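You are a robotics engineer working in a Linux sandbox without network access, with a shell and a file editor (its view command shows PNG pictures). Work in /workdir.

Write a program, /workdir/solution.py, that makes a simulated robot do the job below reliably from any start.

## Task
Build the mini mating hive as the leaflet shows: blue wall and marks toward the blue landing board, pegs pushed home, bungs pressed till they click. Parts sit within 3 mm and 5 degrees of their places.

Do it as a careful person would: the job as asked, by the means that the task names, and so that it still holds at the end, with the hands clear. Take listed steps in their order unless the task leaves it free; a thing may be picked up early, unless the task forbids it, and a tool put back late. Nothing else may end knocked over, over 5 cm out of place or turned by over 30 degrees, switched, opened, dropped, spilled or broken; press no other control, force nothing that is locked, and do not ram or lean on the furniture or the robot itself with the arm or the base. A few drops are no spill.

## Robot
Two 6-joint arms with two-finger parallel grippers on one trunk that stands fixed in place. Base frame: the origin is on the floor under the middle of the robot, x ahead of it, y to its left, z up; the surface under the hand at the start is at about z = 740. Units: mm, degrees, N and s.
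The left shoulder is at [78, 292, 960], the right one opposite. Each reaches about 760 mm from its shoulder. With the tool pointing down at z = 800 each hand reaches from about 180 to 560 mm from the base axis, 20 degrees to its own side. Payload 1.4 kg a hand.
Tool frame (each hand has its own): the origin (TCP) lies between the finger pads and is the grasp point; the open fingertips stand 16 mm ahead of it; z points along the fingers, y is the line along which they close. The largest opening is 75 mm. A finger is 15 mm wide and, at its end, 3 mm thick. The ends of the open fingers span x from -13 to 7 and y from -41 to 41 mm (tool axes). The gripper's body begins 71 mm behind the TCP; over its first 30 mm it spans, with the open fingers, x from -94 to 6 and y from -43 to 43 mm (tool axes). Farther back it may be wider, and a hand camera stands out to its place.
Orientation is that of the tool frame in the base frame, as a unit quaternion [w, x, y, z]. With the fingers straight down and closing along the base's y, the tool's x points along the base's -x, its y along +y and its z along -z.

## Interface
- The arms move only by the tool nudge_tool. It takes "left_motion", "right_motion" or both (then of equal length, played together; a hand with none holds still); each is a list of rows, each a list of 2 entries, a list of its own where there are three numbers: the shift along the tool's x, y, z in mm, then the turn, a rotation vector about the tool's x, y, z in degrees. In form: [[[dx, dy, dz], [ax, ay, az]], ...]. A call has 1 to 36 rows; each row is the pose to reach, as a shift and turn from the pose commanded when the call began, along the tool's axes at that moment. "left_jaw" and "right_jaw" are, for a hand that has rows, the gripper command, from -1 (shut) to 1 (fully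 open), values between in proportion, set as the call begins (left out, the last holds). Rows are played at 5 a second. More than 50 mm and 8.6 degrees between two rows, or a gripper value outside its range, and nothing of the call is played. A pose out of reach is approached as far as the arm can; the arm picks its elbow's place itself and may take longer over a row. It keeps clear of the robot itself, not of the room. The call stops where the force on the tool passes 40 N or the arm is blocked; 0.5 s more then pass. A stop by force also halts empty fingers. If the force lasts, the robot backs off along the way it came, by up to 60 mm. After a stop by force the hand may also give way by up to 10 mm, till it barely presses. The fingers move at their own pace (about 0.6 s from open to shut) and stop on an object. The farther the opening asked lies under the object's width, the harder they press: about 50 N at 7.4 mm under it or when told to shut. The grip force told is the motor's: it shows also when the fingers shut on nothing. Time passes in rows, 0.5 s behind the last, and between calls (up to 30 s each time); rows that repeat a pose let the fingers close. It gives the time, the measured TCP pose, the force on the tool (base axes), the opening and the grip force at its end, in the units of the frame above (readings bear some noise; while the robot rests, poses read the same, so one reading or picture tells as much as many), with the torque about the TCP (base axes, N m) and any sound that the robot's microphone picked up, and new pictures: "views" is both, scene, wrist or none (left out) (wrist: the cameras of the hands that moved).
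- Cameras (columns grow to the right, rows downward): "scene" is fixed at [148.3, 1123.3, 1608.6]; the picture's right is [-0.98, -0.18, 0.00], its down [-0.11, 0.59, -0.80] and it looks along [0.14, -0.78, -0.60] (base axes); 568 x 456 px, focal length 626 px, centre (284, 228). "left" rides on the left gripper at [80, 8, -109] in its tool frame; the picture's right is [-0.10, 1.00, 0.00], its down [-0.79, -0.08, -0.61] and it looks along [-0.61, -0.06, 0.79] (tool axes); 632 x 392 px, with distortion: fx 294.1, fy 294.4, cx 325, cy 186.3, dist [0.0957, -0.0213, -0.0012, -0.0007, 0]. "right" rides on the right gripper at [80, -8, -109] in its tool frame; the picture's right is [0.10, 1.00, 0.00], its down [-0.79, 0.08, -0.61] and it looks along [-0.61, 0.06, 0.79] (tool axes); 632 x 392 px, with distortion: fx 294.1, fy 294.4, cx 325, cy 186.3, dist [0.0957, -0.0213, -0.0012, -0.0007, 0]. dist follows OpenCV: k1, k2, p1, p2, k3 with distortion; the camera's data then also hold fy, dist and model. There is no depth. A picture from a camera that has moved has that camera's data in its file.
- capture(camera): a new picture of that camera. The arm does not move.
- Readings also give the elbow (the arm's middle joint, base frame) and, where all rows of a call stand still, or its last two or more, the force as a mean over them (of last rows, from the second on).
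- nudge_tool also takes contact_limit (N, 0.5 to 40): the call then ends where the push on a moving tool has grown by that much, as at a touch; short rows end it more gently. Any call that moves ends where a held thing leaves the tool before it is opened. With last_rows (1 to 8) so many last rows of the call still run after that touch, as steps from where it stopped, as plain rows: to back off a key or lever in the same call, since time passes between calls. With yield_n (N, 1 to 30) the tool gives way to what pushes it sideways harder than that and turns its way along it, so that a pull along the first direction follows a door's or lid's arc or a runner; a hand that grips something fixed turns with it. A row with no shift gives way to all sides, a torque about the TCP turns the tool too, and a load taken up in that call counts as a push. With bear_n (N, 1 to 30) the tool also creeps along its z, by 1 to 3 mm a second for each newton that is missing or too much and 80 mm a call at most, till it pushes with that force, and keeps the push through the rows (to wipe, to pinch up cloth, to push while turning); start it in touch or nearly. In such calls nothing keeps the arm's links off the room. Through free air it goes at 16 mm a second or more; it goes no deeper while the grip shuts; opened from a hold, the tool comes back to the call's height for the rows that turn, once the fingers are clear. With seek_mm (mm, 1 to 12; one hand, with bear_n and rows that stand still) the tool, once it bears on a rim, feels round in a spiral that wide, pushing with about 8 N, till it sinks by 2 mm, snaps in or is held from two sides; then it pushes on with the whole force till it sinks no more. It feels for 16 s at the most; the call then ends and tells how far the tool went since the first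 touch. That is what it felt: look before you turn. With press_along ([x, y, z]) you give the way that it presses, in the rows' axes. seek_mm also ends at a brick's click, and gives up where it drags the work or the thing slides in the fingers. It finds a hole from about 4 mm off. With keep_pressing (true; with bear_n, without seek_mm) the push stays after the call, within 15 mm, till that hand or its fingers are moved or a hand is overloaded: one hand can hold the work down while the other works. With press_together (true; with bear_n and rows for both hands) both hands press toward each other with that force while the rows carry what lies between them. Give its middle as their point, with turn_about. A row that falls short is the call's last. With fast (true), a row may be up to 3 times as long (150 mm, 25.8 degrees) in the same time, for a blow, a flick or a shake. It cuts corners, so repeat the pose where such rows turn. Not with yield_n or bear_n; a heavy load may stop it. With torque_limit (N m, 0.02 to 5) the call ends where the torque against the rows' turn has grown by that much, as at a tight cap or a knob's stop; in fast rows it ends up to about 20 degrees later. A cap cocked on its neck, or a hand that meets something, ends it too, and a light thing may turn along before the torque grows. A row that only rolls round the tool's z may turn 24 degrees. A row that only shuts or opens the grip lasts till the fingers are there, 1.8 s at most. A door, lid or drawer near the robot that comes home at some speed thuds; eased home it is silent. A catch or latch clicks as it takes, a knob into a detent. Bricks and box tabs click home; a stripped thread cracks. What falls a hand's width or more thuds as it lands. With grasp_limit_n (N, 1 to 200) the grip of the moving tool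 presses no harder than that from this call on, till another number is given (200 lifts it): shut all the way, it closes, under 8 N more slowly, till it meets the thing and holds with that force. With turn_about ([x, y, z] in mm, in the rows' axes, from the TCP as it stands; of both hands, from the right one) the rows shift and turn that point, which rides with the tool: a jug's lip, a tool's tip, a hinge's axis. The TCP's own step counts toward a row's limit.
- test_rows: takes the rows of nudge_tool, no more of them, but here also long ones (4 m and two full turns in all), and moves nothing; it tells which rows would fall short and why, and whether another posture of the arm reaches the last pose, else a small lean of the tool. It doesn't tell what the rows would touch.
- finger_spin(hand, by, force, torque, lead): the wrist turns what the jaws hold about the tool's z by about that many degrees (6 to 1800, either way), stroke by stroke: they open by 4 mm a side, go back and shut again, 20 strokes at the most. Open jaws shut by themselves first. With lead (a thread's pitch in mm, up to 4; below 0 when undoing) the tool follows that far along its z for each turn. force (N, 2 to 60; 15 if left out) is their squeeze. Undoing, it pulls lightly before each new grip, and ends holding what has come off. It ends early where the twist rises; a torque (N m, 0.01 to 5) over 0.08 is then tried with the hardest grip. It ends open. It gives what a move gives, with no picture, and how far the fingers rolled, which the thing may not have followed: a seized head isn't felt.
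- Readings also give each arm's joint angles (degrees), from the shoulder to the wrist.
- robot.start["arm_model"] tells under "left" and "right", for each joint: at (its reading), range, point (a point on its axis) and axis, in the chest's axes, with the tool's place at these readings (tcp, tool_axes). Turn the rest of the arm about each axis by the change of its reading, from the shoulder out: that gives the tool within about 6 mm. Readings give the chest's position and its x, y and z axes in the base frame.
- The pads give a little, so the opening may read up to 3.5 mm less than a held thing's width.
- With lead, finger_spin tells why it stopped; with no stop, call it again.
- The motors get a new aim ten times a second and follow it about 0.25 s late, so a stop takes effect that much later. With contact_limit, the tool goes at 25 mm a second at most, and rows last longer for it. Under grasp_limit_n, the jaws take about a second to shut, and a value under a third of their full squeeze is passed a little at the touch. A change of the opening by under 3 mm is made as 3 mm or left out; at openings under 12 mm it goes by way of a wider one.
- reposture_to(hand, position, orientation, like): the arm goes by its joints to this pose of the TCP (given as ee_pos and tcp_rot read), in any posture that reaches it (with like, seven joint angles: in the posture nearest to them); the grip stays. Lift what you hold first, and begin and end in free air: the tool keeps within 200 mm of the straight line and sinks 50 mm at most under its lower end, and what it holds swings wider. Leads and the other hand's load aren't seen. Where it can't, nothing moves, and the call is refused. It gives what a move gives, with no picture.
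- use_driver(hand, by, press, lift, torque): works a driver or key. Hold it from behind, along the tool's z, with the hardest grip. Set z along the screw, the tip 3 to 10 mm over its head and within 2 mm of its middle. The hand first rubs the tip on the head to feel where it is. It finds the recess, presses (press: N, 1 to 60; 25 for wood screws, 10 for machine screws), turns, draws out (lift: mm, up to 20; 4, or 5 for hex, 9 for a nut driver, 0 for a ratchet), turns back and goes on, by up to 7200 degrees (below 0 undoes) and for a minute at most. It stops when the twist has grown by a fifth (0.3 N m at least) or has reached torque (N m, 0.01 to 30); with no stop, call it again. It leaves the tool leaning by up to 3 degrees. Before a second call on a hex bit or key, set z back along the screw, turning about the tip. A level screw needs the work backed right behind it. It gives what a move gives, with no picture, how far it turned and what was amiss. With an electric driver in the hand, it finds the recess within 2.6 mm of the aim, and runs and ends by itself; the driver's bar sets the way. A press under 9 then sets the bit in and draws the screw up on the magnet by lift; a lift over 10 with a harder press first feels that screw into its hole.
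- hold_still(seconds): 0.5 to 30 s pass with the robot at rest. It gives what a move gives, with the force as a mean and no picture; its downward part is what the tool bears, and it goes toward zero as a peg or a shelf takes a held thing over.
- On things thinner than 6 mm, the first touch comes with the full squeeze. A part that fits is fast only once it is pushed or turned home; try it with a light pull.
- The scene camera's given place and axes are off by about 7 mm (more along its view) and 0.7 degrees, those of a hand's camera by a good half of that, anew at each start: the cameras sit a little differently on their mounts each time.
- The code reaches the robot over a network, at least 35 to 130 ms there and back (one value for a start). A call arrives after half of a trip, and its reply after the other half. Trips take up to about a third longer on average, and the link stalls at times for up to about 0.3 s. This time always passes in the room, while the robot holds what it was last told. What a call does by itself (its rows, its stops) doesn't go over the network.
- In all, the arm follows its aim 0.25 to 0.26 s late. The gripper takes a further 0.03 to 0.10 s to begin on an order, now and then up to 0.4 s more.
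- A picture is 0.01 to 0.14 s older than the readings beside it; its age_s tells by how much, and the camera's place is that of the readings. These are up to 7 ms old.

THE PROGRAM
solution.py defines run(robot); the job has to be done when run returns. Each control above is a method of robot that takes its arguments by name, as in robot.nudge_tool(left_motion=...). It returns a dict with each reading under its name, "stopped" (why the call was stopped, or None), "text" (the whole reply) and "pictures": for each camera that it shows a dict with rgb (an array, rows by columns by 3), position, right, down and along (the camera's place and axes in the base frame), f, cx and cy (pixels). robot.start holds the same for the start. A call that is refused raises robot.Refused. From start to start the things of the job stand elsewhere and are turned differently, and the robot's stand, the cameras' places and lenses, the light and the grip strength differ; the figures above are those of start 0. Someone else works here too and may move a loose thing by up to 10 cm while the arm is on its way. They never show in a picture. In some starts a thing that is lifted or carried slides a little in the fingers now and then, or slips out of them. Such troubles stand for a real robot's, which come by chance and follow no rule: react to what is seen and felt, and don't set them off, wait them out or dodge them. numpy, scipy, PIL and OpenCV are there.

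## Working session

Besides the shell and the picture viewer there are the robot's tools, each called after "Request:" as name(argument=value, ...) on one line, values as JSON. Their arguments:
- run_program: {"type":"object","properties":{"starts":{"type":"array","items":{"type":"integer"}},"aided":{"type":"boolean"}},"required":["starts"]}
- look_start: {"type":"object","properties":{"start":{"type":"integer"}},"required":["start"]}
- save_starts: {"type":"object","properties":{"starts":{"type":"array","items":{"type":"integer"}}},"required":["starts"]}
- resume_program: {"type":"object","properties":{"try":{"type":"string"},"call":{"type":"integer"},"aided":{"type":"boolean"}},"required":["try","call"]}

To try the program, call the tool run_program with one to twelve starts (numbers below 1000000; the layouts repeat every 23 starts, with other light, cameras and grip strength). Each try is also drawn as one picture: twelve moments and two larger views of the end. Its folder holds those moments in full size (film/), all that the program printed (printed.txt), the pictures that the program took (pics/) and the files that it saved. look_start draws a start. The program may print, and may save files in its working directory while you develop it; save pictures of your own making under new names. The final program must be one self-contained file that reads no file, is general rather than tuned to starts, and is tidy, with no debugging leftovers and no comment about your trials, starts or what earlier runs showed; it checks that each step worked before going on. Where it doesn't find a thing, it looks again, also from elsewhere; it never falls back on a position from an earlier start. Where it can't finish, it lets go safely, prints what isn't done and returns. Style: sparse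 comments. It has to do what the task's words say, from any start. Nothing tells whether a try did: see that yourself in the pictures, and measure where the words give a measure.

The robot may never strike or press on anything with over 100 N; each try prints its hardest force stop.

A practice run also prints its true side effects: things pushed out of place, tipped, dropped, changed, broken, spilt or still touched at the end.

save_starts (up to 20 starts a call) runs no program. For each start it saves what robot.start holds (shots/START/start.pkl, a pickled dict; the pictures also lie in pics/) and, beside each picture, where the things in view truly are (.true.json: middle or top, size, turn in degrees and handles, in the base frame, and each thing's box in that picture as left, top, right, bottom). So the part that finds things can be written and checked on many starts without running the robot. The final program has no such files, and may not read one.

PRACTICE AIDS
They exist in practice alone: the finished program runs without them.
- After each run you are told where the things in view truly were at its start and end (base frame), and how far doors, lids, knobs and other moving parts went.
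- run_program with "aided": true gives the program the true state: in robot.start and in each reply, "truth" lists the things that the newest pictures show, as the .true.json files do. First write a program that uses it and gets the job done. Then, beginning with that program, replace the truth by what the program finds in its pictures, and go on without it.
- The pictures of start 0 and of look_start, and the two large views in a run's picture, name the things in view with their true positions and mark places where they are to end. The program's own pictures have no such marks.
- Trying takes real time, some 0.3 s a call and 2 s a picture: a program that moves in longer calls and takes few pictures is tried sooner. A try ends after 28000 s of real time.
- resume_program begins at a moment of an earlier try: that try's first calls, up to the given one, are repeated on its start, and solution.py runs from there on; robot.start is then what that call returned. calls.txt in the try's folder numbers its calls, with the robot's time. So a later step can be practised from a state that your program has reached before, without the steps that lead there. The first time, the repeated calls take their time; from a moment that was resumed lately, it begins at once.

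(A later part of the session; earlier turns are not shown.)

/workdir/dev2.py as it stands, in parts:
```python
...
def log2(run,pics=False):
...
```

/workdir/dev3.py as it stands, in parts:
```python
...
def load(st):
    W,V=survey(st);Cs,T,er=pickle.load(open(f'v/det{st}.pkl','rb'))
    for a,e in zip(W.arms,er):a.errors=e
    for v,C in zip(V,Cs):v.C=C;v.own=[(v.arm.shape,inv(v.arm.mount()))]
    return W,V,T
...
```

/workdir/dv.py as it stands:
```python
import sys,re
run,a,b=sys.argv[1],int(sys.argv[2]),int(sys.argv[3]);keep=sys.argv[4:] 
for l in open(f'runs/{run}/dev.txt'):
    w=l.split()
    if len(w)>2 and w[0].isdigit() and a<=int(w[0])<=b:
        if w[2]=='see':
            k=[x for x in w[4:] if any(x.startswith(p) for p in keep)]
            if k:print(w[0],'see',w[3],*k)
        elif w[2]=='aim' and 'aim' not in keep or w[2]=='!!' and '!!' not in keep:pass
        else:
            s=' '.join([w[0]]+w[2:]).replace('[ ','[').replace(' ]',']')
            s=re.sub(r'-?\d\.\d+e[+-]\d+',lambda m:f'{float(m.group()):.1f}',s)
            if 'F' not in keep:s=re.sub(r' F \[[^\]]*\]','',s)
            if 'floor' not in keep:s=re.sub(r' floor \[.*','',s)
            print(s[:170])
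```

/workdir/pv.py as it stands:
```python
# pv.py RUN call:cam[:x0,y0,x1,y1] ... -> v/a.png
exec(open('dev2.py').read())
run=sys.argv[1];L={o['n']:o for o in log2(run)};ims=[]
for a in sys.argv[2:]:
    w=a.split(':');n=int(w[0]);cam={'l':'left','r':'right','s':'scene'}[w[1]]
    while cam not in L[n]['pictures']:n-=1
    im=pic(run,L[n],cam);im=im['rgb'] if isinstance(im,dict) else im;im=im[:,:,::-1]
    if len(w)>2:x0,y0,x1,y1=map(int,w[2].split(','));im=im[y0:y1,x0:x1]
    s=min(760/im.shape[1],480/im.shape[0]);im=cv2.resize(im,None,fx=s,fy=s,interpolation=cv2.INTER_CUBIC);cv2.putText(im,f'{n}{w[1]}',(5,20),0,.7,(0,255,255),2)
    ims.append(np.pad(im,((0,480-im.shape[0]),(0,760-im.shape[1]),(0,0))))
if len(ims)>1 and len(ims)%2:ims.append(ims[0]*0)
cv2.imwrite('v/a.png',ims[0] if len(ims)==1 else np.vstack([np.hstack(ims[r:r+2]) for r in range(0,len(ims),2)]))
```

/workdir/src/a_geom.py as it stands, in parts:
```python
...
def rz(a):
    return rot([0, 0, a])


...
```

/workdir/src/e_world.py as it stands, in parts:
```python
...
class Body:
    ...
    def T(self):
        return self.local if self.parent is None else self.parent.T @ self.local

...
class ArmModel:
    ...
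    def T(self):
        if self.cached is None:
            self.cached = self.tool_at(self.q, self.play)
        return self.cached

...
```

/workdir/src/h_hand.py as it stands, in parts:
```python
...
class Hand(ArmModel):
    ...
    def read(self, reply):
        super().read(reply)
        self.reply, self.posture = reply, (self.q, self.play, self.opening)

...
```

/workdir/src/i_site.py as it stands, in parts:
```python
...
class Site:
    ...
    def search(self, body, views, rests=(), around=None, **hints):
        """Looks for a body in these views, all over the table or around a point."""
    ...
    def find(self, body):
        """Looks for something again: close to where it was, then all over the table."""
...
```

View /workdir/v/a.png

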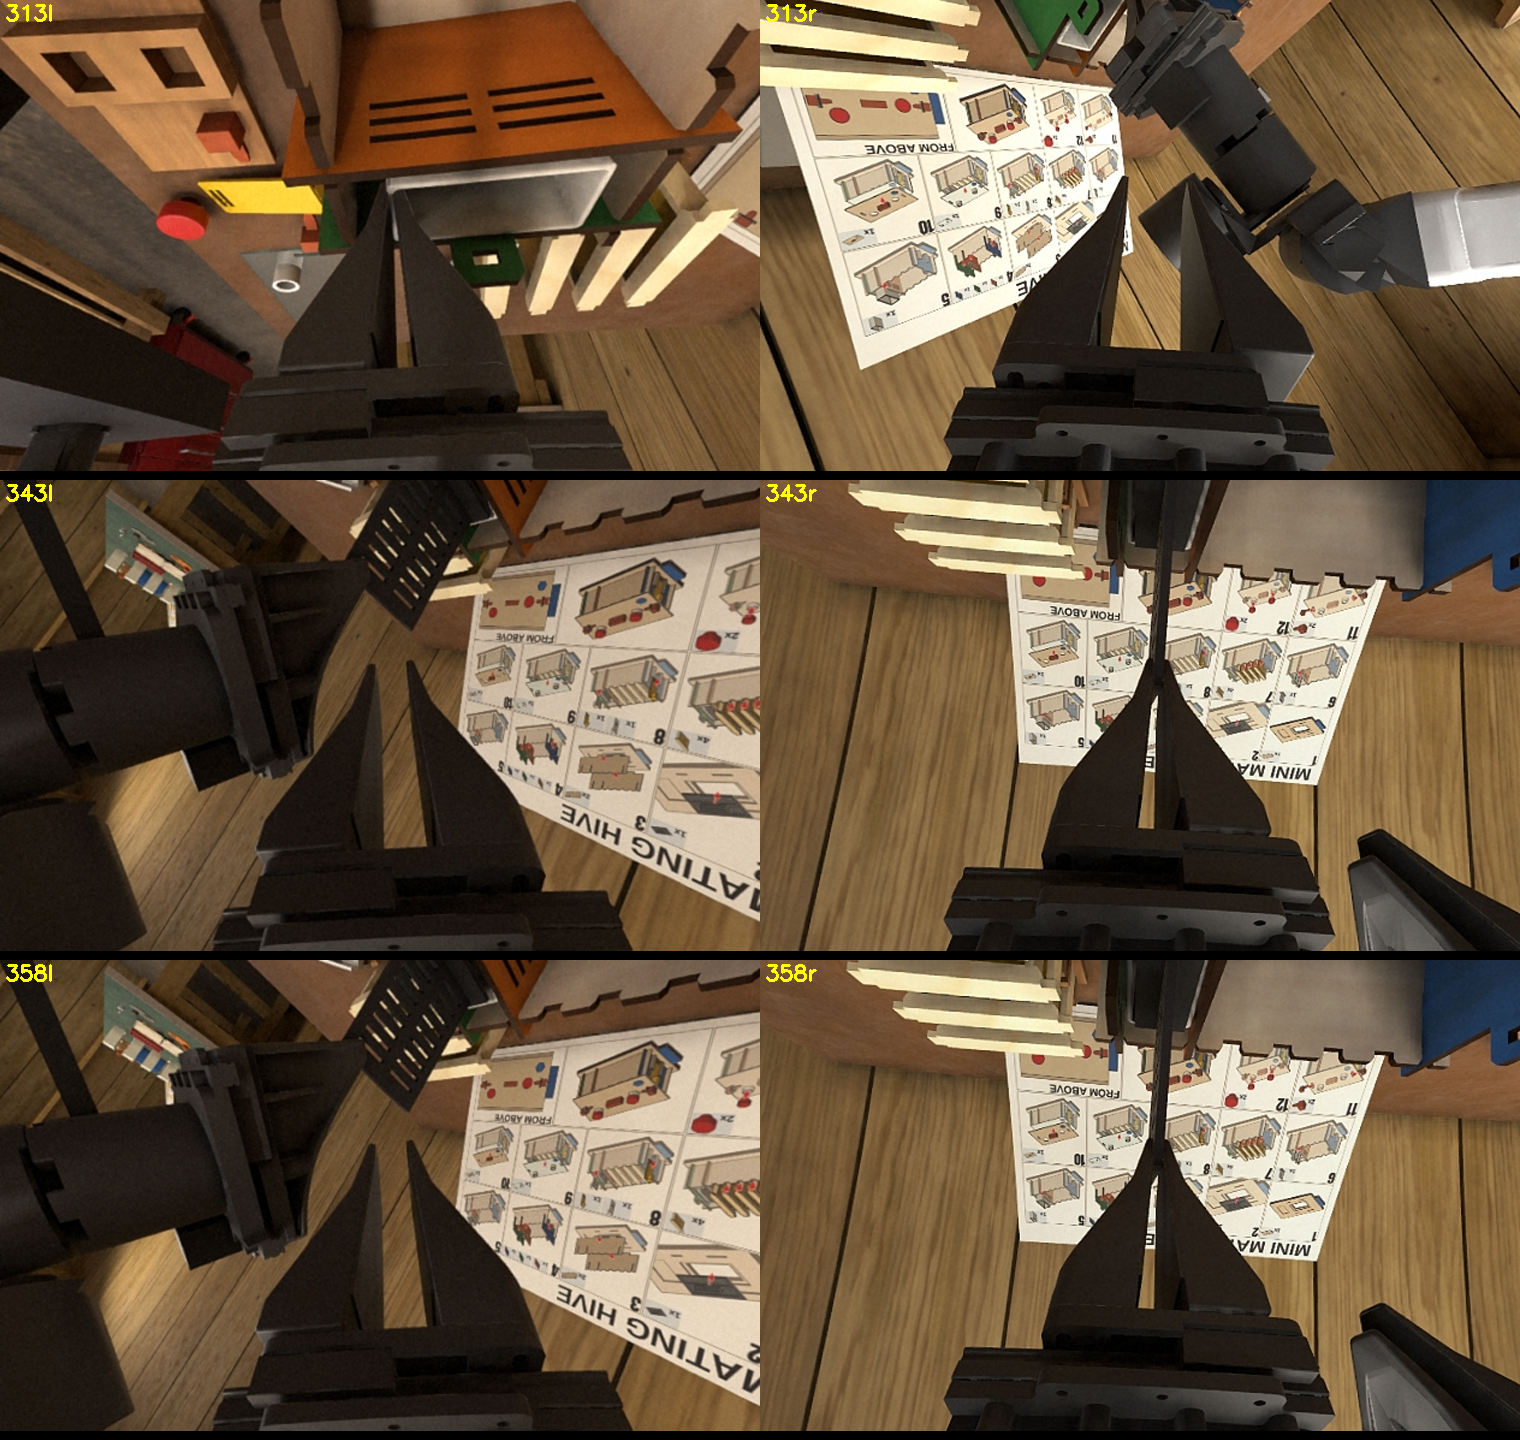

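```bash
cd /workdir && cat > tr.py <<'E'
exec(open('dev2.py').read())
def truths(run,a,b,names):
    fl=None
    for o in log2(run):
        t=o.get('truth')
        if not t: continue
        d={x['name']:x for x in t} if isinstance(t,list) else t
        if a<=o['n']<=b:
            yield o['n'],d
if __name__=='__main__':
    for n,d in truths(sys.argv[1],int(sys.argv[2]),int(sys.argv[3]),0):
        print(n,[ (k,v) for k,v in d.items() if any(s in k for s in sys.argv[4:])] if len(sys.argv)>4 else list(d))
E
python3 tr.py 024_start15 322 322 | cut -c1-1500;  python3 tr.py 024_start15 300 345 cup floor | cut -c1-600 | awk 'NR%4==1'
```

```text
322 ['hive floor', 'long side wall', 'entrance wall', 'vent wall', 'feeder partition', 'floor screen', 'feeder cup', 'feeder ladder', 'mini frame', 'entrance slide', 'vent slide', 'inner cover']
300 [('hive floor', {'name': 'hive floor', 'centre': [497.0, 131.0, 747.0], 'size': [275.0, 170.0, 15.0], 'yaw': -90.0, 'tilt': 0, 'foot_top_z': [740.0, 755.0]}), ('floor screen', {'name': 'floor screen', 'centre': [497.0, 144.0, 760.0], 'size': [100.0, 70.0, 20.0], 'yaw': -90.0, 'tilt': 0, 'foot_top_z': [750.0, 770.0]}), ('feeder cup', {'name': 'feeder cup', 'centre': [485.0, 39.0, 947.0], 'size': [82.0, 39.0, 97.0], 'yaw': 180.0, 'tilt': 14, 'foot_top_z': [890.0, 1004.0]})]
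304 [('hive floor', {'name': 'hive floor', 'centre': [497.0, 131.0, 747.0], 'size': [275.0, 170.0, 15.0], 'yaw': -90.0, 'tilt': 0, 'foot_top_z': [740.0, 755.0]}), ('floor screen', {'name': 'floor screen', 'centre': [497.0, 144.0, 760.0], 'size': [100.0, 70.0, 20.0], 'yaw': -90.0, 'tilt': 0, 'foot_top_z': [750.0, 770.0]}), ('feeder cup', {'name': 'feeder cup', 'centre': [483.0, 42.0, 911.0], 'size': [82.0, 39.0, 97.0], 'yaw': -180.0, 'tilt': 14, 'foot_top_z': [854.0, 968.0]})]
308 [('hive floor', {'name': 'hive floor', 'centre': [497.0, 131.0, 747.0], 'size': [275.0, 170.0, 15.0], 'yaw': -90.0, 'tilt': 0, 'foot_top_z': [740.0, 755.0]}), ('floor screen', {'name': 'floor screen', 'centre': [497.0, 144.0, 760.0], 'size': [100.0, 70.0, 20.0], 'yaw': -90.0, 'tilt': 0, 'foot_top_z': [750.0, 770.0]}), ('feeder cup', {'name': 'feeder cup', 'centre': [485.0, 40.0, 916.0], 'size': [82.0, 39.0, 97.0], 'yaw': -180.0, 'tilt': 15, 'foot_top_z': [859.0, 973.0]})]
312 [('hive floor', {'name': 'hive floor', 'centre': [497.0, 131.0, 747.0], 'size': [275.0, 170.0, 15.0], 'yaw': -90.0, 'tilt': 0, 'foot_top_z': [740.0, 755.0]}), ('floor screen', {'name': 'floor screen', 'centre': [497.0, 144.0, 760.0], 'size': [100.0, 70.0, 20.0], 'yaw': -90.0, 'tilt': 0, 'foot_top_z': [750.0, 770.0]}), ('feeder cup', {'name': 'feeder cup', 'centre': [499.0, 39.0, 807.0], 'size': [82.0, 39.0, 97.0], 'yaw': -180.0, 'tilt': 1, 'foot_top_z': [758.0, 856.0]})]
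316 [('hive floor', {'name': 'hive floor', 'centre': [497.0, 131.0, 747.0], 'size': [275.0, 170.0, 15.0], 'yaw': -90.0, 'tilt': 0, 'foot_top_z': [740.0, 755.0]}), ('floor screen', {'name': 'floor screen', 'centre': [497.0, 144.0, 760.0], 'size': [100.0, 70.0, 20.0], 'yaw': -90.0, 'tilt': 0, 'foot_top_z': [750.0, 770.0]}), ('feeder cup', {'name': 'feeder cup', 'centre': [499.0, 40.0, 802.0], 'size': [82.0, 39.0, 97.0], 'yaw': -180.0, 'tilt': 2, 'foot_top_z': [752.0, 852.0]})]
320 [('hive floor', {'name': 'hive floor', 'centre': [497.0, 131.0, 747.0], 'size': [275.0, 170.0, 15.0], 'yaw': -90.0, 'tilt': 0, 'foot_top_z': [740.0, 755.0]}), ('floor screen', {'name': 'floor screen', 'centre': [497.0, 144.0, 760.0], 'size': [100.0, 70.0, 20.0], 'yaw': -90.0, 'tilt': 0, 'foot_top_z': [750.0, 770.0]}), ('feeder cup', {'name': 'feeder cup', 'centre': [500.0, 40.0, 801.0], 'size': [82.0, 39.0, 97.0], 'yaw': -179.0, 'tilt': 4, 'foot_top_z': [750.0, 852.0]})]
324 [('hive floor', {'name': 'hive floor', 'centre': [497.0, 131.0, 747.0], 'size': [275.0, 170.0, 15.0], 'yaw': -90.0, 'tilt': 0, 'foot_top_z': [740.0, 755.0]}), ('floor screen', {'name': 'floor screen', 'centre': [497.0, 144.0, 760.0], 'size': [100.0, 70.0, 20.0], 'yaw': -90.0, 'tilt': 0, 'foot_top_z': [750.0, 770.0]}), ('feeder cup', {'name': 'feeder cup', 'centre': [499.0, 41.0, 801.0], 'size': [82.0, 39.0, 97.0], 'yaw': 179.0, 'tilt': 4, 'foot_top_z': [750.0, 852.0]})]
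328 [('hive floor', {'name': 'hive floor', 'centre': [497.0, 131.0, 747.0], 'size': [275.0, 170.0, 15.0], 'yaw': -90.0, 'tilt': 0, 'foot_top_z': [740.0, 755.0]}), ('floor screen', {'name': 'floor screen', 'centre': [497.0, 144.0, 760.0], 'size': [100.0, 70.0, 20.0], 'yaw': -90.0, 'tilt': 0, 'foot_top_z': [750.0, 770.0]}), ('feeder cup', {'name': 'feeder cup', 'centre': [499.0, 41.0, 801.0], 'size': [82.0, 39.0, 97.0], 'yaw': 179.0, 'tilt': 4, 'foot_top_z': [750.0, 852.0]})]
332 [('hive floor', {'name': 'hive floor', 'centre': [497.0, 131.0, 747.0], 'size': [275.0, 170.0, 15.0], 'yaw': -90.0, 'tilt': 0, 'foot_top_z': [740.0, 755.0]}), ('floor screen', {'name': 'floor screen', 'centre': [497.0, 144.0, 760.0], 'size': [100.0, 70.0, 20.0], 'yaw': -90.0, 'tilt': 0, 'foot_top_z': [750.0, 770.0]}), ('feeder cup', {'name': 'feeder cup', 'centre': [499.0, 41.0, 801.0], 'size': [82.0, 39.0, 97.0], 'yaw': 179.0, 'tilt': 4, 'foot_top_z': [750.0, 852.0]})]
336 [('hive floor', {'name': 'hive floor', 'centre': [497.0, 131.0, 747.0], 'size': [275.0, 170.0, 15.0], 'yaw': -90.0, 'tilt': 0, 'foot_top_z': [740.0, 755.0]}), ('floor screen', {'name': 'floor screen', 'centre': [497.0, 144.0, 760.0], 'size': [100.0, 70.0, 20.0], 'yaw': -90.0, 'tilt': 0, 'foot_top_z': [750.0, 770.0]}), ('feeder cup', {'name': 'feeder cup', 'centre': [499.0, 41.0, 801.0], 'size': [82.0, 39.0, 97.0], 'yaw': 179.0, 'tilt': 4, 'foot_top_z': [750.0, 852.0]})]
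340 [('hive floor', {'name': 'hive floor', 'centre': [497.0, 131.0, 747.0], 'size': [275.0, 170.0, 15.0], 'yaw': -90.0, 'tilt': 0, 'foot_top_z': [740.0, 755.0]}), ('floor screen', {'name': 'floor screen', 'centre': [497.0, 144.0, 760.0], 'size': [100.0, 70.0, 20.0], 'yaw': -90.0, 'tilt': 0, 'foot_top_z': [750.0, 770.0]}), ('feeder cup', {'name': 'feeder cup', 'centre': [499.0, 41.0, 801.0], 'size': [82.0, 39.0, 97.0], 'yaw': 179.0, 'tilt': 4, 'foot_top_z': [750.0, 852.0]})]
344 [('hive floor', {'name': 'hive floor', 'centre': [497.0, 131.0, 747.0], 'size': [275.0, 170.0, 15.0], 'yaw': -90.0, 'tilt': 0, 'foot_top_z': [740.0, 755.0]}), ('floor screen', {'name': 'floor screen', 'centre': [497.0, 144.0, 760.0], 'size': [100.0, 70.0, 20.0], 'yaw': -90.0, 'tilt': 0, 'foot_top_z': [750.0, 770.0]}), ('feeder cup', {'name': 'feeder cup', 'centre': [499.0, 41.0, 801.0], 'size': [82.0, 39.0, 97.0], 'yaw': 180.0, 'tilt': 4, 'foot_top_z': [750.0, 852.0]})]
```

```bash
cd /workdir && cat > tr.py <<'E'
exec(open('dev2.py').read())
def rel(t):
    """truth in the floor's frame"""
    f=[x for x in t if x['name']=='hive floor']
    return f[0] if f else None
def show(run,ns,names):
    fl=None;last={}
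    for o in log2(run):
        t=o.get('truth')
        if not t: continue
        fl=rel(t) or fl
        if fl is None or not ns(o['n']): continue
        R=rz(fl['yaw']);c=np.array(fl['centre'])+12.5*R[:,0]
        s=' | '.join(f"{x['name'].split()[-1]} {(R.T@(np.array(x['centre'])-c))[:2].round(1)} z{x['foot_top_z'][0]-740:.0f}..{x['foot_top_z'][1]-740:.0f} yaw{(x['yaw']-fl['yaw']+45)%90-45:.0f} t{x['tilt']}" for x in t if any(k in x['name'] for k in names))
        if s and s!=last.get(0): print(o['n'],s)
        last[0]=s
if __name__=='__main__':
    a,b=int(sys.argv[2]),int(sys.argv[3]);show(sys.argv[1],lambda n:a<=n<=b,sys.argv[4:])
E
grep -h "ENTER cup 5\|PECK cup" runs/023_*/dev.txt | awk '{print $3,$4,$5,$6,$7,$8}' | grep ENTER | sort | uniq -c;  for r in runs/024_*; do echo $r $(grep -h "ENTER cup 5\|PECK cup" $r/dev.txt | awk '{print substr($3,1,1) ($0 ~ / ok /?"+":"-")}' | tr '\n' ' ' | cut -c1-100); done; python3 dv.py 024_start17 368 410 cup F | cut -c1-120; python3 tr.py 024_start17 376 410 cup
```

```text
      5 ENTER cup 5 try 0 no
      5 ENTER cup 5 try 0 ok
      4 ENTER cup 5 try 1 no
      1 ENTER cup 5 try 1 ok
      3 ENTER cup 5 try 2 no
      1 ENTER cup 5 try 2 ok
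      3 ENTER cup 5 try 3 no
      2 ENTER cup 5 try 4 no
      1 ENTER cup 5 try 4 ok
      1 ENTER cup 5 try 5 no
      1 ENTER cup 5 try 5 ok
runs/024_start12 E- P+
runs/024_start13 E+
runs/024_start14 P- P- P- P- E- P- P- P- P- E- P- P- P+
runs/024_start15 E- P- P+
runs/024_start16 P- P- P- P+ E- P- P+
runs/024_start17 E- P- P- P- P- E- P- P- P- P- E- P- P- P- P- E- P- P- P- P- E- P- P- P- P- E- P- P- P- P- E+
runs/024_start18 E- P- P- P- P- E- P+
runs/024_start19 P- P- P- P- P- P- P- P- P-
runs/024_start20 E- P- P- P- P- E+
runs/024_start21 E+
runs/024_start22 E- P- P- P+
runs/024_start9 E- P- P- P- P+
368 lowered 0.8 [-0.2 0.6 0.4] [0.3 -0.1 0.1] F [-3.5, 2.5, 2.8]
372 see rl cup:71/31
372 deviation [0.3 0.1] [0.0 0.3 0.1 0.0 -0.2 180.0] 0.0
372 DONE partition
372 CHECKPOINT 6 cpu 151 rss 287
372 find cup
380 see rrrr cup:82/595
380 search cup 0.86 True [679. -268. 741.] [-0. -1. 144.]
380 moved by [1.2 0.1]
380 pick cup right seat 7.4 lean 0,0 w 2.6000000000000014 [40. 3. 100. 101. 101. -42.]
382 see r cup:68/167
384 see r cup:75/207
385 at grasp [-1.8 0.1 -0.8 0.2 -0.2 -0.2] 24.6
386 at grasp [-2.1 -0.9 -0.6 0.3 -0.2 -0.2] 24.6
387 at grasp [1.4 1.2 0.8 -0.2 0.3 0.2] 24.6
388 width 2.0 2.6000000000000014 57.1
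390 see r cup:61/199
390 see r cup:64/201
390 in hand [66.3 -39. 71.7 -101. -101.1 41.8]
390 move cup right seat 5.0
392 q right [24. 11. 99. 36. 54. -63.]
394 see lr cup:68/336
394 in hand [67.2 -38.8 70.9 -99.8 -101.1 42.3]
396 see lr cup:61/211
396 see lr cup:69/249
396 shifted cup [-0. -0.1 0.5 0. 0. -0.3]
396 in hand [66.9 -38.8 70.6 -99.4 -101.2 42.2]
396 line 152.0 [-1. -0.2 142.4] [13.8 -0.1 -0.4] F [0.1, 0.7, 2.1]
397 ENTER cup 128 try 0 ok 122.1 [-1.7 0.3 112.4] [14. 0.2 -0.1] F [-0.8, 0.8, 1.6]
399 see lr cup:70/195
399 in hand [67.1 -38.7 70.8 -99.4 -101.3 42.2]
399 line 128.3 [-0.2 0.2 118.6] [13.9 -0.1 -0.] F [-0.6, 1.9, -3.4]
400 ENTER cup 105 try 0 ok 97.8 [-0.2 -1.4 88.2] [13.8 0.1 -0.] F [0.1, 0.3, 1.0]
402 see lr cup:44/86
402 see lr cup:63/100
402 shifted cup [-0.1 -3.8 -0.1 -2.4 0. 0.1]
402 in hand [64.6 -38.8 73.8 -101. -102.7 40.4]
402 line 9.4 [-4.4 -0.4 8.6] [0.1 2.3 0.3] F [-5.5, 0.0, -0.7]
408 see lr cup:58/119
408 see lr cup:61/130
408 in hand [65.3 -38.8 73.2 -100.4 -102.2 41.]
408 line 10.5 [-1.6 1.6 10.] [0.5 -0.5 0.1] F [-0.6, 0.4, -1.6]
376 cup [285.5 185. ] z0..97 yaw-36 t0
388 cup [283.5 183. ] z0..97 yaw-36 t0
389 cup [283.5 182. ] z19..117 yaw-36 t1
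390 cup [283.5 182. ] z20..117 yaw-36 t1
391 cup [283.5 183. ] z21..119 yaw-36 t1
392 cup [ 79.5 -15. ] z150..264 yaw1 t14
393 cup [ 78.5 -16. ] z150..264 yaw1 t14
395 cup [ 78.5 -11. ] z143..256 yaw1 t14
396 cup [ 78.5 -11. ] z142..256 yaw1 t14
397 cup [ 77.5 -11. ] z112..227 yaw1 t14
398 cup [ 79.5 -11. ] z118..232 yaw1 t14
399 cup [ 79.5 -11. ] z119..233 yaw1 t14
400 cup [ 78.5 -13. ] z88..202 yaw1 t14
401 cup [79.5 -0. ] z19..116 yaw2 t0
403 cup [79.5  1. ] z19..118 yaw2 t2
404 cup [79.5  1. ] z19..118 yaw1 t2
407 cup [79.5  2. ] z19..118 yaw1 t2
409 cup [80.5  1. ] z18..116 yaw1 t1
410 cup [80.5  1. ] z18..116 yaw2 t1
```

```bash
cd /workdir && cat > tr2.py <<'E'
exec(open('dev2.py').read())
import glob,re
def table(run):
    fl=None;out={}
    for o in log2(run):
        t=o.get('truth')
        if not t: continue
        fl=next((x for x in t if x['name']=='hive floor'),fl)
        if fl is None: continue
        R=rz(fl['yaw']);c=np.array(fl['centre'])+12.5*R[:,0]
        out[o['n']]=[(x['name'],*(R.T@(np.array(x['centre'])-c))[:2],x['foot_top_z'][0]-740,x['foot_top_z'][1]-740,(x['yaw']-fl['yaw']+45)%90-45,x['tilt']) for x in t]
    return out
if __name__=='__main__':
  T={r[5:]:table(r[5:]) for r in sorted(glob.glob('runs/02[3-9]_*'))}
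  pickle.dump(T,open('truth.pk','wb'))
  for run,tb in T.items():
    txt=open(f'runs/{run}/dev.txt').read()
    s=run
    for name,key in(('cup','feeder cup'),('ladder','feeder ladder')):
        m=re.search(rf'(\d+) +\d+ DONE {name}',txt)
        if m:
            n=int(m.group(1)); x=[x for k in sorted(tb) if k<=n+3 for x in tb[k] if x[0]==key][-1]; s+=f' {name} {np.round(x[1:],1)}'
    print(s)
E
python3 tr2.py
```

```text
023_start0 cup [ 79.5   0.6  10.  107.    1.    0. ] ladder [ 78.5   1.6  14.  113.    0.    0. ]
023_start1 cup [ 78.1  -0.5  10.  107.    0.    0. ] ladder [ 76.8   1.3  14.  113.    0.    0. ]
023_start10 cup [ 79.5   0.4  10.  107.    0.    0. ] ladder [ 78.5   0.4  14.  113.    0.    0. ]
023_start11
023_start2
023_start3 cup [ 78.5  -0.   10.  107.    0.    0. ] ladder [ 78.5   1.   14.  113.    0.    0. ]
023_start4 cup [ 77.5   0.6  10.  107.    0.    0. ] ladder [ 76.5   2.6  14.  113.    0.    0. ]
023_start5 cup [ 77.5   0.6  10.  107.    0.    0. ] ladder [ 75.5   0.5  14.  113.    0.    0. ]
023_start6 cup [ 77.5   1.   10.  107.    0.    0. ] ladder [ 75.5   2.   14.  113.    0.    0. ]
023_start7 cup [ 78.1   0.5  10.  107.    0.    0. ] ladder [ 76.3   2.7  14.  113.    0.    0. ]
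023_start8 cup [ 79.8   1.   10.  107.    0.    0. ] ladder [ 77.6   2.9  14.  113.    1.    0. ]
023_start9
024_start12 cup [ 78.9   0.6  10.  107.    0.    0. ] ladder [ 79.7   2.7  14.  113.    0.    0. ]
024_start13 cup [ 77.5  -0.   10.  107.    0.    0. ] ladder [ 76.5   2.   14.  113.    0.    0. ]
024_start14 cup [ 77.5   0.4  10.  112.    0.    4. ] ladder [ 76.5  -1.6  14.  113.   -1.    0. ]
024_start15 cup [ 77.5   2.   10.  112.   -1.    4. ]
024_start16 cup [ 78.5  -0.   10.  107.    0.    0. ] ladder [ 77.5  -1.   14.  113.    0.    0. ]
024_start17 cup [ 78.5   1.   10.  107.    0.    0. ] ladder [ 79.5   3.   14.  113.    0.    0. ]
024_start18 cup [ 77.5  -0.1  10.  107.    0.    0. ] ladder [ 77.5  -0.1  14.  113.    0.    0. ]
024_start19 ladder [ 78.5  -1.   10.  109.    0.    0. ]
024_start20 cup [ 78.5   1.   10.  107.    0.    0. ] ladder [ 78.5  -2.   14.  113.    1.    0. ]
024_start21 cup [ 77.5   0.6  10.  107.    0.    0. ] ladder [ 76.5   2.6  14.  113.    0.    0. ]
024_start22 cup [ 78.5  -0.2  10.  107.   -1.    0. ] ladder [ 76.6   1.9  14.  113.    0.    0. ]
024_start9 cup [ 78.5   0.2  10.  107.    0.    0. ] ladder [ 78.5   0.2  14.  113.    1.    0. ]
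```

```bash
cd /workdir && cat > tr3.py <<'E'
import pickle,re,numpy as np
T=pickle.load(open('truth.pk','rb'))
for run,tb in T.items():
    L=open(f'runs/{run}/dev.txt').read().split('\n')
    for i,l in enumerate(L):
        if 'ENTER cup 5 try 0' in l:
            n=int(l.split()[0]);ln=[x for x in L[:i] if ' line ' in x][-1]
            hand=[x for x in L[:i] if 'move cup' in x][-1].split()[4]; g=[x for x in L[:i] if 'pick cup' in x][-1].split(' w ')[1]
            f=lambda s:re.sub(r'\s+',' ',s.split(' F ')[0]).replace('[ ','[').replace(' ]',']')
            tr=lambda k:[np.round(np.array(x[1:])-[78.5,0,10,107,0,0],1) for x in tb[k] if x[0]=='feeder cup'][0] if any(x[0]=='feeder cup' for x in tb.get(k,[])) else None
            print(run[4:],hand[0],f(g)[:3],f(g)[f(g).find('['):],'|',f(l).split('try 0')[1],'| true before',tr(n-1),'after',tr(n))
E
python3 tr3.py | sed 's/  */ /g' | cut -c1-220
```

```text
start0 r 2.6 [40. 8. 104. -127. -127. -0.] | ok -0.4 [0.2 -0.7 -0.5] [-0.1 -0.1 -0.] | true before [-1. 1.6 6. 7. 0. 0. ] after [0. 0.6 0. 0. 0. 0. ]
start1 l 39. [-47. 0. 27. 0. 150. -0.] | ok -0.0 [0.4 0.3 -0.1] [-0.1 0. -0.] | true before [0.4 0.6 8. 9. 0. 1. ] after [ 0.5 -0.4 0. 0. 0. 0. ]
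start10 r 2.6 [40. 6. 104. 119. 119. -16.] | no 4.5 [0.6 0.6 4.4] [0.1 -0.1 -0.5] | true before [ 0. 0.4 10. 11. -1. 0. ] after [ 2. -0.6 4. 5. -1. 1. ]
start3 r 2.6 [-40. -3. 100. -110. 110. 30.] | no 4.4 [-1.6 -0.1 4.3] [-0.1 0.2 0.1] | true before [-2. 1. 9. 9. 0. 0.] after [-1. 1. 5. 5. 0. 0.]
start3 r 2.6 [-40. -3. 100. -110. 110. 30.] | ok -0.5 [0. 0.2 -0.5] [0. 0.1 0.1] | true before [-1. 1. 8. 9. 1. 1.] after [ 0. -0. 0. 0. 0. 0.]
start4 r 2.6 [40. 8. 104. -127. -127. -0.] | ok 0.1 [-0.2 0.2 0.1] [0. 0.2 -0.] | true before [-1. 0.6 7. 8. 0. 0. ] after [-1. 0.6 0. 0. 0. 0. ]
start5 r 2.6 [40. 6. 104. 119. 119. -16.] | no 3.8 [-2. -0.6 3.7] [-0. 0.3 0.] | true before [-1. 1.6 11. 12. 0. 1. ] after [ 0. -0.4 3. 5. 0. 2. ]
start6 r 2.6 [-40. 6. 104. 119. 119. -16.] | no 5.6 [-1.3 1.1 5.] [0.7 0.4 -0.] | true before [-2. 1. 10. 11. 0. 0.] after [-1. -0. 5. 5. 0. 0.]
start7 r 2.6 [40. 6. 104. 119. 119. -16.] | no 4.5 [0.8 -0.3 4.4] [-0. -0.2 -0.] | true before [-0.3 1.5 11. 13. 0. 1. ] after [0.5 0.4 4. 5. 0. 1. ]
start8 l 39. [-40. 0. 37. 0. 135. -0.] | ok 0.2 [0.2 -0.2 0.1] [0.1 -0. 0.1] | true before [ 1.2 2. 10. 11. 0. 1. ] after [1.3 1. 0. 1. 1. 0. ]
start12 r 2.6 [40. 6. 104. 119. 119. -16.] | no 4.5 [-0.5 0.4 4.4] [0.1 0.2 -0.] | true before [-0.7 1.5 8. 9. 0. 0. ] after [0.4 0.6 4. 5. 0. 1. ]
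start13 r 2.6 [-40. -6. 104. -119. 119. 16.] | ok -0.1 [-1. 0.1 -0.4] [-0.3 0.2 0.1] | true before [-2. 1. 10. 10. 0. 0.] after [-1. -0. 0. 0. 0. 0.]
start14 r 2.6 [-40. -8. 104. 127. -127. 0.] | no 5.9 [-2.7 2.6 5.4] [0.6 0.5 -0.] | true before [-2. 0.4 8. 9. 0. 0. ] after [-1.9 2.4 5. 6. 0. 1. ]
start15 l 2.6 [-40. 10. 105. 119. 119. -16.] | no 6.2 [2.1 2.7 5.5] [0.7 -0.5 0.] | true before [1. 2. 8. 9. 0. 1.] after [1. 2. 5. 6. 0. 1.]
start16 r 2.6 [40. 6. 104. 119. 119. -16.] | no 3.6 [-1.5 1.4 3.3] [0.4 0.2 0.1] | true before [-1. 1. 8. 9. 0. 0.] after [-1. 2. 3. 5. 0. 2.]
start17 r 2.6 [40. 3. 100. 101. 101. -42.] | no 5.0 [-3.1 1.4 4.6] [0.2 0.7 0.1] | true before [ 2. 1. 9. 10. 1. 1.] after [1. 2. 5. 5. 1. 0.]
start17 r 2.6 [40. 8. 104. -127. -127. -0.] | ok 0.1 [-0.2 0.5 0.1] [0. 0.1 0.2] | true before [-1. 1. 9. 9. 0. 0.] after [0. 1. 0. 0. 0. 0.]
start18 r 2.6 [40. 6. 104. 119. 119. -16.] | no 5.6 [1.3 1.2 5.3] [0.2 -0.3 -0.1] | true before [ 0.1 1.8 9. 10. 0. 1. ] after [ 1. -0.2 4. 5. 0. 1. ]
start20 r 2.6 [-40. -6. 104. -119. 119. 16.] | no 5.6 [-1.5 0. 5.5] [-0.1 0.1 -0.3] | true before [-1. 1. 9. 9. 0. 1.] after [-2. 1. 5. 5. 0. 0.]
start21 l 39. [40. 0. 50. 166. 0. -69.] | ok 0.2 [-0.2 0.4 0.2] [0. -0. 0.] | true before [1. 0.6 8. 8. 0. 0. ] after [-1. 0.6 0. 1. 0. 0. ]
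start22 r 2.6 [-40. -8. 104. -127. 127. 0.] | no 5.4 [-1.2 2. 5.] [0.4 0.3 -0.] | true before [-0.9 1.9 12. 13. -1. 1. ] after [-0.9 1.9 4. 5. -1. 1. ]
start9 r 2.6 [-40. 8. 104. 127. 127. -0.] | no 5.0 [-2.1 2.1 4.6] [0.4 0.4 -0.] | true before [-1. 1.1 10. 10. 1. 0. ] after [-2. 1.1 5. 5. 1. 0. ]
```

```bash
cd /workdir && python3 dv.py 024_start22 520 600 lid cov F | cut -c1-130; python3 tr.py 024_start22 530 600 cover roof | awk 'NR%2' | cut -c1-150
```

```text
521 see lr cov:86/205
521 deviation [0.4 0.4] [0. -0. 0.2 -0.1 -0.4 0.1] 0.0
521 DONE white slide
521 CHECKPOINT 14 cpu 162 rss 297
521 pick cover left seat 2.2 lean 0,0 w 28.0 [-65. 0. 25. 0. 150. 0.]
524 see l cov:87/388
526 see l cov:91/437
528 at grasp [-0.4 -0.5 0.2 -0.4 -0.1 -0.1] 50.0
529 width 27.2 28.0 56.7
531 see l cov:92/477
531 in hand [-43.7 -0.2 53.9 0.2 -149.9 -0.4]
531 move cover left seat 0.3
532 q left [27. 17. 101. 44. 63. -57.]
534 see rl cov:72/753
534 in hand [-43.6 -0.2 53.8 0.1 -149.9 -0.5]
536 see rl cov:70/735
536 in hand [-43.6 -0.2 53.8 0.1 -149.9 -0.4]
536 line 30.8 [-2.7 0.2 29.7] [0. -0.5 -0.] F [2.0, -1.7, 0.5]
538 see rl cov:69/732
538 in hand [-43.6 -0.2 53.7 0.1 -150.0 -0.4]
538 line 29.4 [-2.4 0.6 27.3] [0.4 -0.8 0.2] F [5.3, -1.2, -0.6]
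541 see rl cov:66/584
541 in hand [-43.6 -0.1 53.6 0.1 -149.9 -0.4]
541 line 30.7 [-1.7 -0.2 28.4] [0.2 -1. 0.] F [-2.1, 1.1, -2.5]
542 land 26.2 [-2.3 -1. 24.4] [-0.3 -0.7 0.1] F [0.9, 0.8, 0.8]
543 sweep [1. 0.] 0.6 26.3 [-1.9 -1.1 24.3] [-0.3 -0.9 0.] F [-2.5, 1.0, 2.5]
544 sweep [1. 0.] 1.1 26.3 [1.1 -2. 22.2] [-0.9 -1.5 -0.2] F [-0.9, 1.8, 1.4]
545 sweep [1. 0.] 1.1 25.4 [1.5 -2.1 21.] [-1. -1.6 -0.2] F [-0.1, 0.9, 1.4]
546 sweep [1. 0.] 1.6 25.4 [1.8 -2.2 20.8] [-1.1 -1.7 -0.3] F [-1.4, 2.3, 1.6]
547 sweep [1. 0.] 2.1 26.3 [2. -1.8 20.9] [-1.3 -2. -0.2] F [-1.7, 2.1, 0.8]
548 pushed 1.5 20.6 [1.3 -1.6 18.3] [-0.7 -0.7 -0.2] F [2.0, 1.9, 2.4]
549 pushed -1.5 19.6 [0.6 -0.5 18.3] [-0.3 -0.5 -0.4] F [4.5, -1.6, -0.4]
549 ENTER cover 23 try 0 ok 19.6 [0.6 -0.5 18.3] [-0.3 -0.5 -0.4] F [4.5, -1.6, -0.4]
550 lowered 2.9 [-0.6 -0.4 2.4] [0. -0.3 0.1] F [2.3, -0.3, 5.3]
551 lowered 2.1 [-0.1 -0.6 1.6] [0.1 -0.2 0.1] F [0.0, 1.9, 5.2]
552 pressed 4 1.4 [-0.4 -0.6 1.] [0.1 -0.1 0.2] F [-1.7, 0.6, 3.6]
556 see rl cov:78/560
556 deviation [0.7 0.2] [-0.7 -0.2 0. -0.1 -0.1 0.1] 0.0
556 DONE cover
556 CHECKPOINT 15 cpu 165 rss 297
556 pick lid left seat 0.5 lean 0,0 w 15.0 [-4. 0. 25. 0. 180. 0.]
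558 see l lid:3/279
558 see l lid:59/263
558 shifted lid [-0.2 13.6 -0.3 0.8 -0.2 -0.5]
560 see l lid:50/306
560 see l lid:50/306
562 at grasp [-0.6 -0.7 -0.3 -0.1 -0. -0.1] 37.0
563 width 15.4 15.0 57.1
565 see l lid:59/356
565 see l lid:58/358
565 in hand [-2.8 -0.3 24.8 -0.2 179.9 0.8]
565 move lid left seat 0.0
567 q left [44. 44. 58. 76. 90. -43.]
569 see rl lid:60/462 cov:15/205
569 see rl lid:61/460 cov:16/202
569 see rl lid:61/570 cov:16/205
569 in hand [-2.8 -0.2 24.8 -0.2 179.9 0.7]
571 see rl lid:59/395 cov:14/160
571 see rl lid:58/467 cov:17/197
571 see rl lid:59/575 cov:17/206
571 in hand [-2.8 -0.1 24.8 -0.2 179.8 0.7]
571 line 28.1 [2.5 0. 27.3] [0.2 0.2 0.1] F [5.2, -5.9, 0.3]
573 see rl lid:59/388 cov:12/164
573 see rl lid:59/462 cov:15/203
573 see rl lid:60/573 cov:15/210
573 in hand [-2.7 -0.1 24.8 -0.2 179.8 0.7]
573 line 28.6 [3.2 0.7 27.8] [0.5 -0.1 0.1] F [5.4, -5.4, -0.2]
574 land 22.4 [2.5 -0.4 21.3] [-0.1 0.4 0.1] F [-2.3, 3.0, -2.0]
575 sweep [-1. -0.] 0.6 22.9 [1.9 -0.9 21.4] [-0.2 0.6 0.1] F [-1.9, 2.2, 2.3]
576 sweep [-1. -0.] 1.1 25.2 [-0.7 -1.4 22.1] [-0.3 1.2 0.1] F [0.7, -1.4, -1.2]
577 sweep [-1. -0.] 1.1 27.8 [-4. -1.5 23.] [-0.2 2.1 0.1] F [1.1, -1.6, -0.8]
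578 pushed 1.5 21.8 [-1. -0.3 20.7] [0.5 -0.2 -0.] F [4.5, -5.6, 2.1]
579 pushed -1.5 21.5 [0.6 -0.2 20.4] [0.5 -0.2 0.1] F [-5.2, 4.6, 0.5]
580 pushed -3 20.9 [0.9 -0.2 20.2] [0.4 -0.1 0.] F [-4.0, 5.5, 0.9]
580 ENTER lid 20 try 0 no 20.9 [0.9 -0.2 20.2] [0.4 -0.1 0.] F [-4.0, 5.5, 0.9]
581 PECK lid [0. 0.] no 20.7 [0.9 -0.1 20.2] [0.3 -0. -0.1] F [5.0, -3.3, 9.8]
582 PECK lid [-0.4 0.4] no 20.6 [0.7 -1. 20.1] [0.4 0. -0.1] F [4.2, -4.8, 9.6]
583 PECK lid [0.1 -0.8] no 20.5 [0.8 -1.5 20.1] [0.3 0. -0.1] F [1.6, 0.7, 6.4]
584 PECK lid [0.6 0.8] no 21.9 [3.3 -0.2 20.5] [0.5 -0.4 -0.1] F [4.5, -3.8, 9.3]
587 see rl lid:58/397 cov:18/164
587 see rl lid:60/458 cov:21/196
587 see rl lid:59/462 cov:26/165
587 in hand [-2.6 -0.1 24.8 -0.2 179.9 0.6]
587 line 25.8 [3.1 0.2 24.8] [0.3 0.2 0.1] F [-5.4, 5.4, -2.4]
592 see rl lid:60/391 cov:17/157
592 see rl lid:60/458 cov:19/198
592 see rl lid:58/457 cov:22/166
592 in hand [-2.7 -0. 24.9 -0.2 179.9 0.5]
592 line 26.6 [2.9 0.4 25.6] [0.6 0.1 0.1] F [-1.6, 0.6, -2.5]
593 land 22.2 [2.6 0.1 20.8] [0.3 0.5 0.1] F [-3.0, 2.1, -0.5]
594 sweep [-1. -0.] 0.6 22.1 [2.4 -0.6 20.9] [0.1 0.5 0.1] F [-1.9, 1.7, 2.4]
595 sweep [-1. -0.] 1.1 23.4 [1.3 -0.6 21.5] [0.1 0.8 0.1] F [4.6, -4.8, 1.1]
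596 sweep [-1. -0.] 1.6 28.0 [-4.9 -2. 23.] [0.2 2.2 0.1] F [1.3, -1.1, -0.4]
597 pushed 1.5 21.1 [-2.9 -0.7 20.4] [0.3 0.1 -0.1] F [4.3, -6.9, 3.5]
598 pushed -1.5 20.8 [-0.1 -0.1 20.2] [0.2 0.2 0.3] F [-5.4, 6.6, 0.5]
599 pushed -3 20.7 [0.2 -0.4 20.1] [0.2 0.2 0.2] F [-3.0, 5.4, 2.6]
599 ENTER lid 20 try 1 no 20.7 [0.2 -0.4 20.1] [0.2 0.2 0.2] F [-3.0, 5.4, 2.6]
600 PECK lid [-1.2 -0.2] no 20.8 [0.2 -1. 20.] [0.4 0.1 0.1] F [4.6, -5.0, 9.1]
530 cover [ 307.1 -160.3] z18..42 yaw-8 t0
532 cover [-0.4  2.6] z149..174 yaw0 t0
537 cover [-2.5  0.7] z140..167 yaw0 t1
541 cover [-1.5  0.6] z141..169 yaw0 t1
544 cover [ 1.5 -1.5] z133..164 yaw-1 t2
546 cover [ 1.5 -0.5] z131..163 yaw-1 t2
548 cover [ 1.5 -0.5] z130..162 yaw-1 t2
550 cover [-0.5  0.6] z115..146 yaw0 t2
552 cover [-0.5  0.6] z115..142 yaw0 t1
578 cover [0.5 0.5] z115..138 yaw0 t0
```

```bash
cd /workdir && rm -f v/a.png; python3 pv.py 024_start22 558:l 565:l 587:l 587:r; python3 dv.py 024_start22 40 45 lid | cut -c1-120 | head; grep "search lid" runs/024_start22/dev.txt; python3 dv.py 024_start22 556 590 flo lid cov blu gre | grep see | cut -c1-150 | head -12
```

```text
42 search wall rack 0.77 False [382. 327. 740.] [0. 0. -88.]
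42 search frame rack 0.71 False [510. -196. 740.] [0. 0. 102.]
42 search lid 0.93 False [260. 353. 740.] [0. 0. -83.]
42 search cover 0.88 False [248. -293. 740.] [-0. -0. -95.]
42 see llllllllllrrrrrrrrrr lid:92/1684
42 search cup 0.77 False [397. -361. 740.] [0. 0. 175.]
42 search ladder 0.8 False [624. -272. 740.] [-0. -0. -106.]
42 search screen 0.95 False [214. 153. 740.] [0. 0. 91.]
42 search small rack 0.58 False [229. 14. 740.] [0. 0. -90.]
42 search yellow slide 0.85 False [190. 67. 741.] [34. 5. 16.]
  42    82   search lid 0.93 False [260. 353. 740.] [  0.   0. -83.]
556 see rl flo:80/833 blu:80/119 gre:74/72 cov:78/560
558 see l flo:94/101 blu:97/30 lid:3/279
558 see l flo:91/100 blu:87/30 lid:59/263
560 see l flo:70/80 blu:57/28 lid:50/306
560 see l flo:72/79 blu:59/27 lid:50/306
565 see l flo:64/105 blu:45/22 lid:59/356
565 see l flo:64/106 blu:48/23 lid:58/358
569 see rl flo:49/395 blu:71/72 lid:60/462 cov:15/205
569 see rl flo:50/395 blu:70/76 lid:61/460 cov:16/202
569 see rl flo:49/397 blu:69/74 lid:61/570 cov:16/205
571 see rl flo:45/276 blu:73/48 lid:59/395 cov:14/160
571 see rl flo:50/380 blu:69/65 lid:58/467 cov:17/197
```

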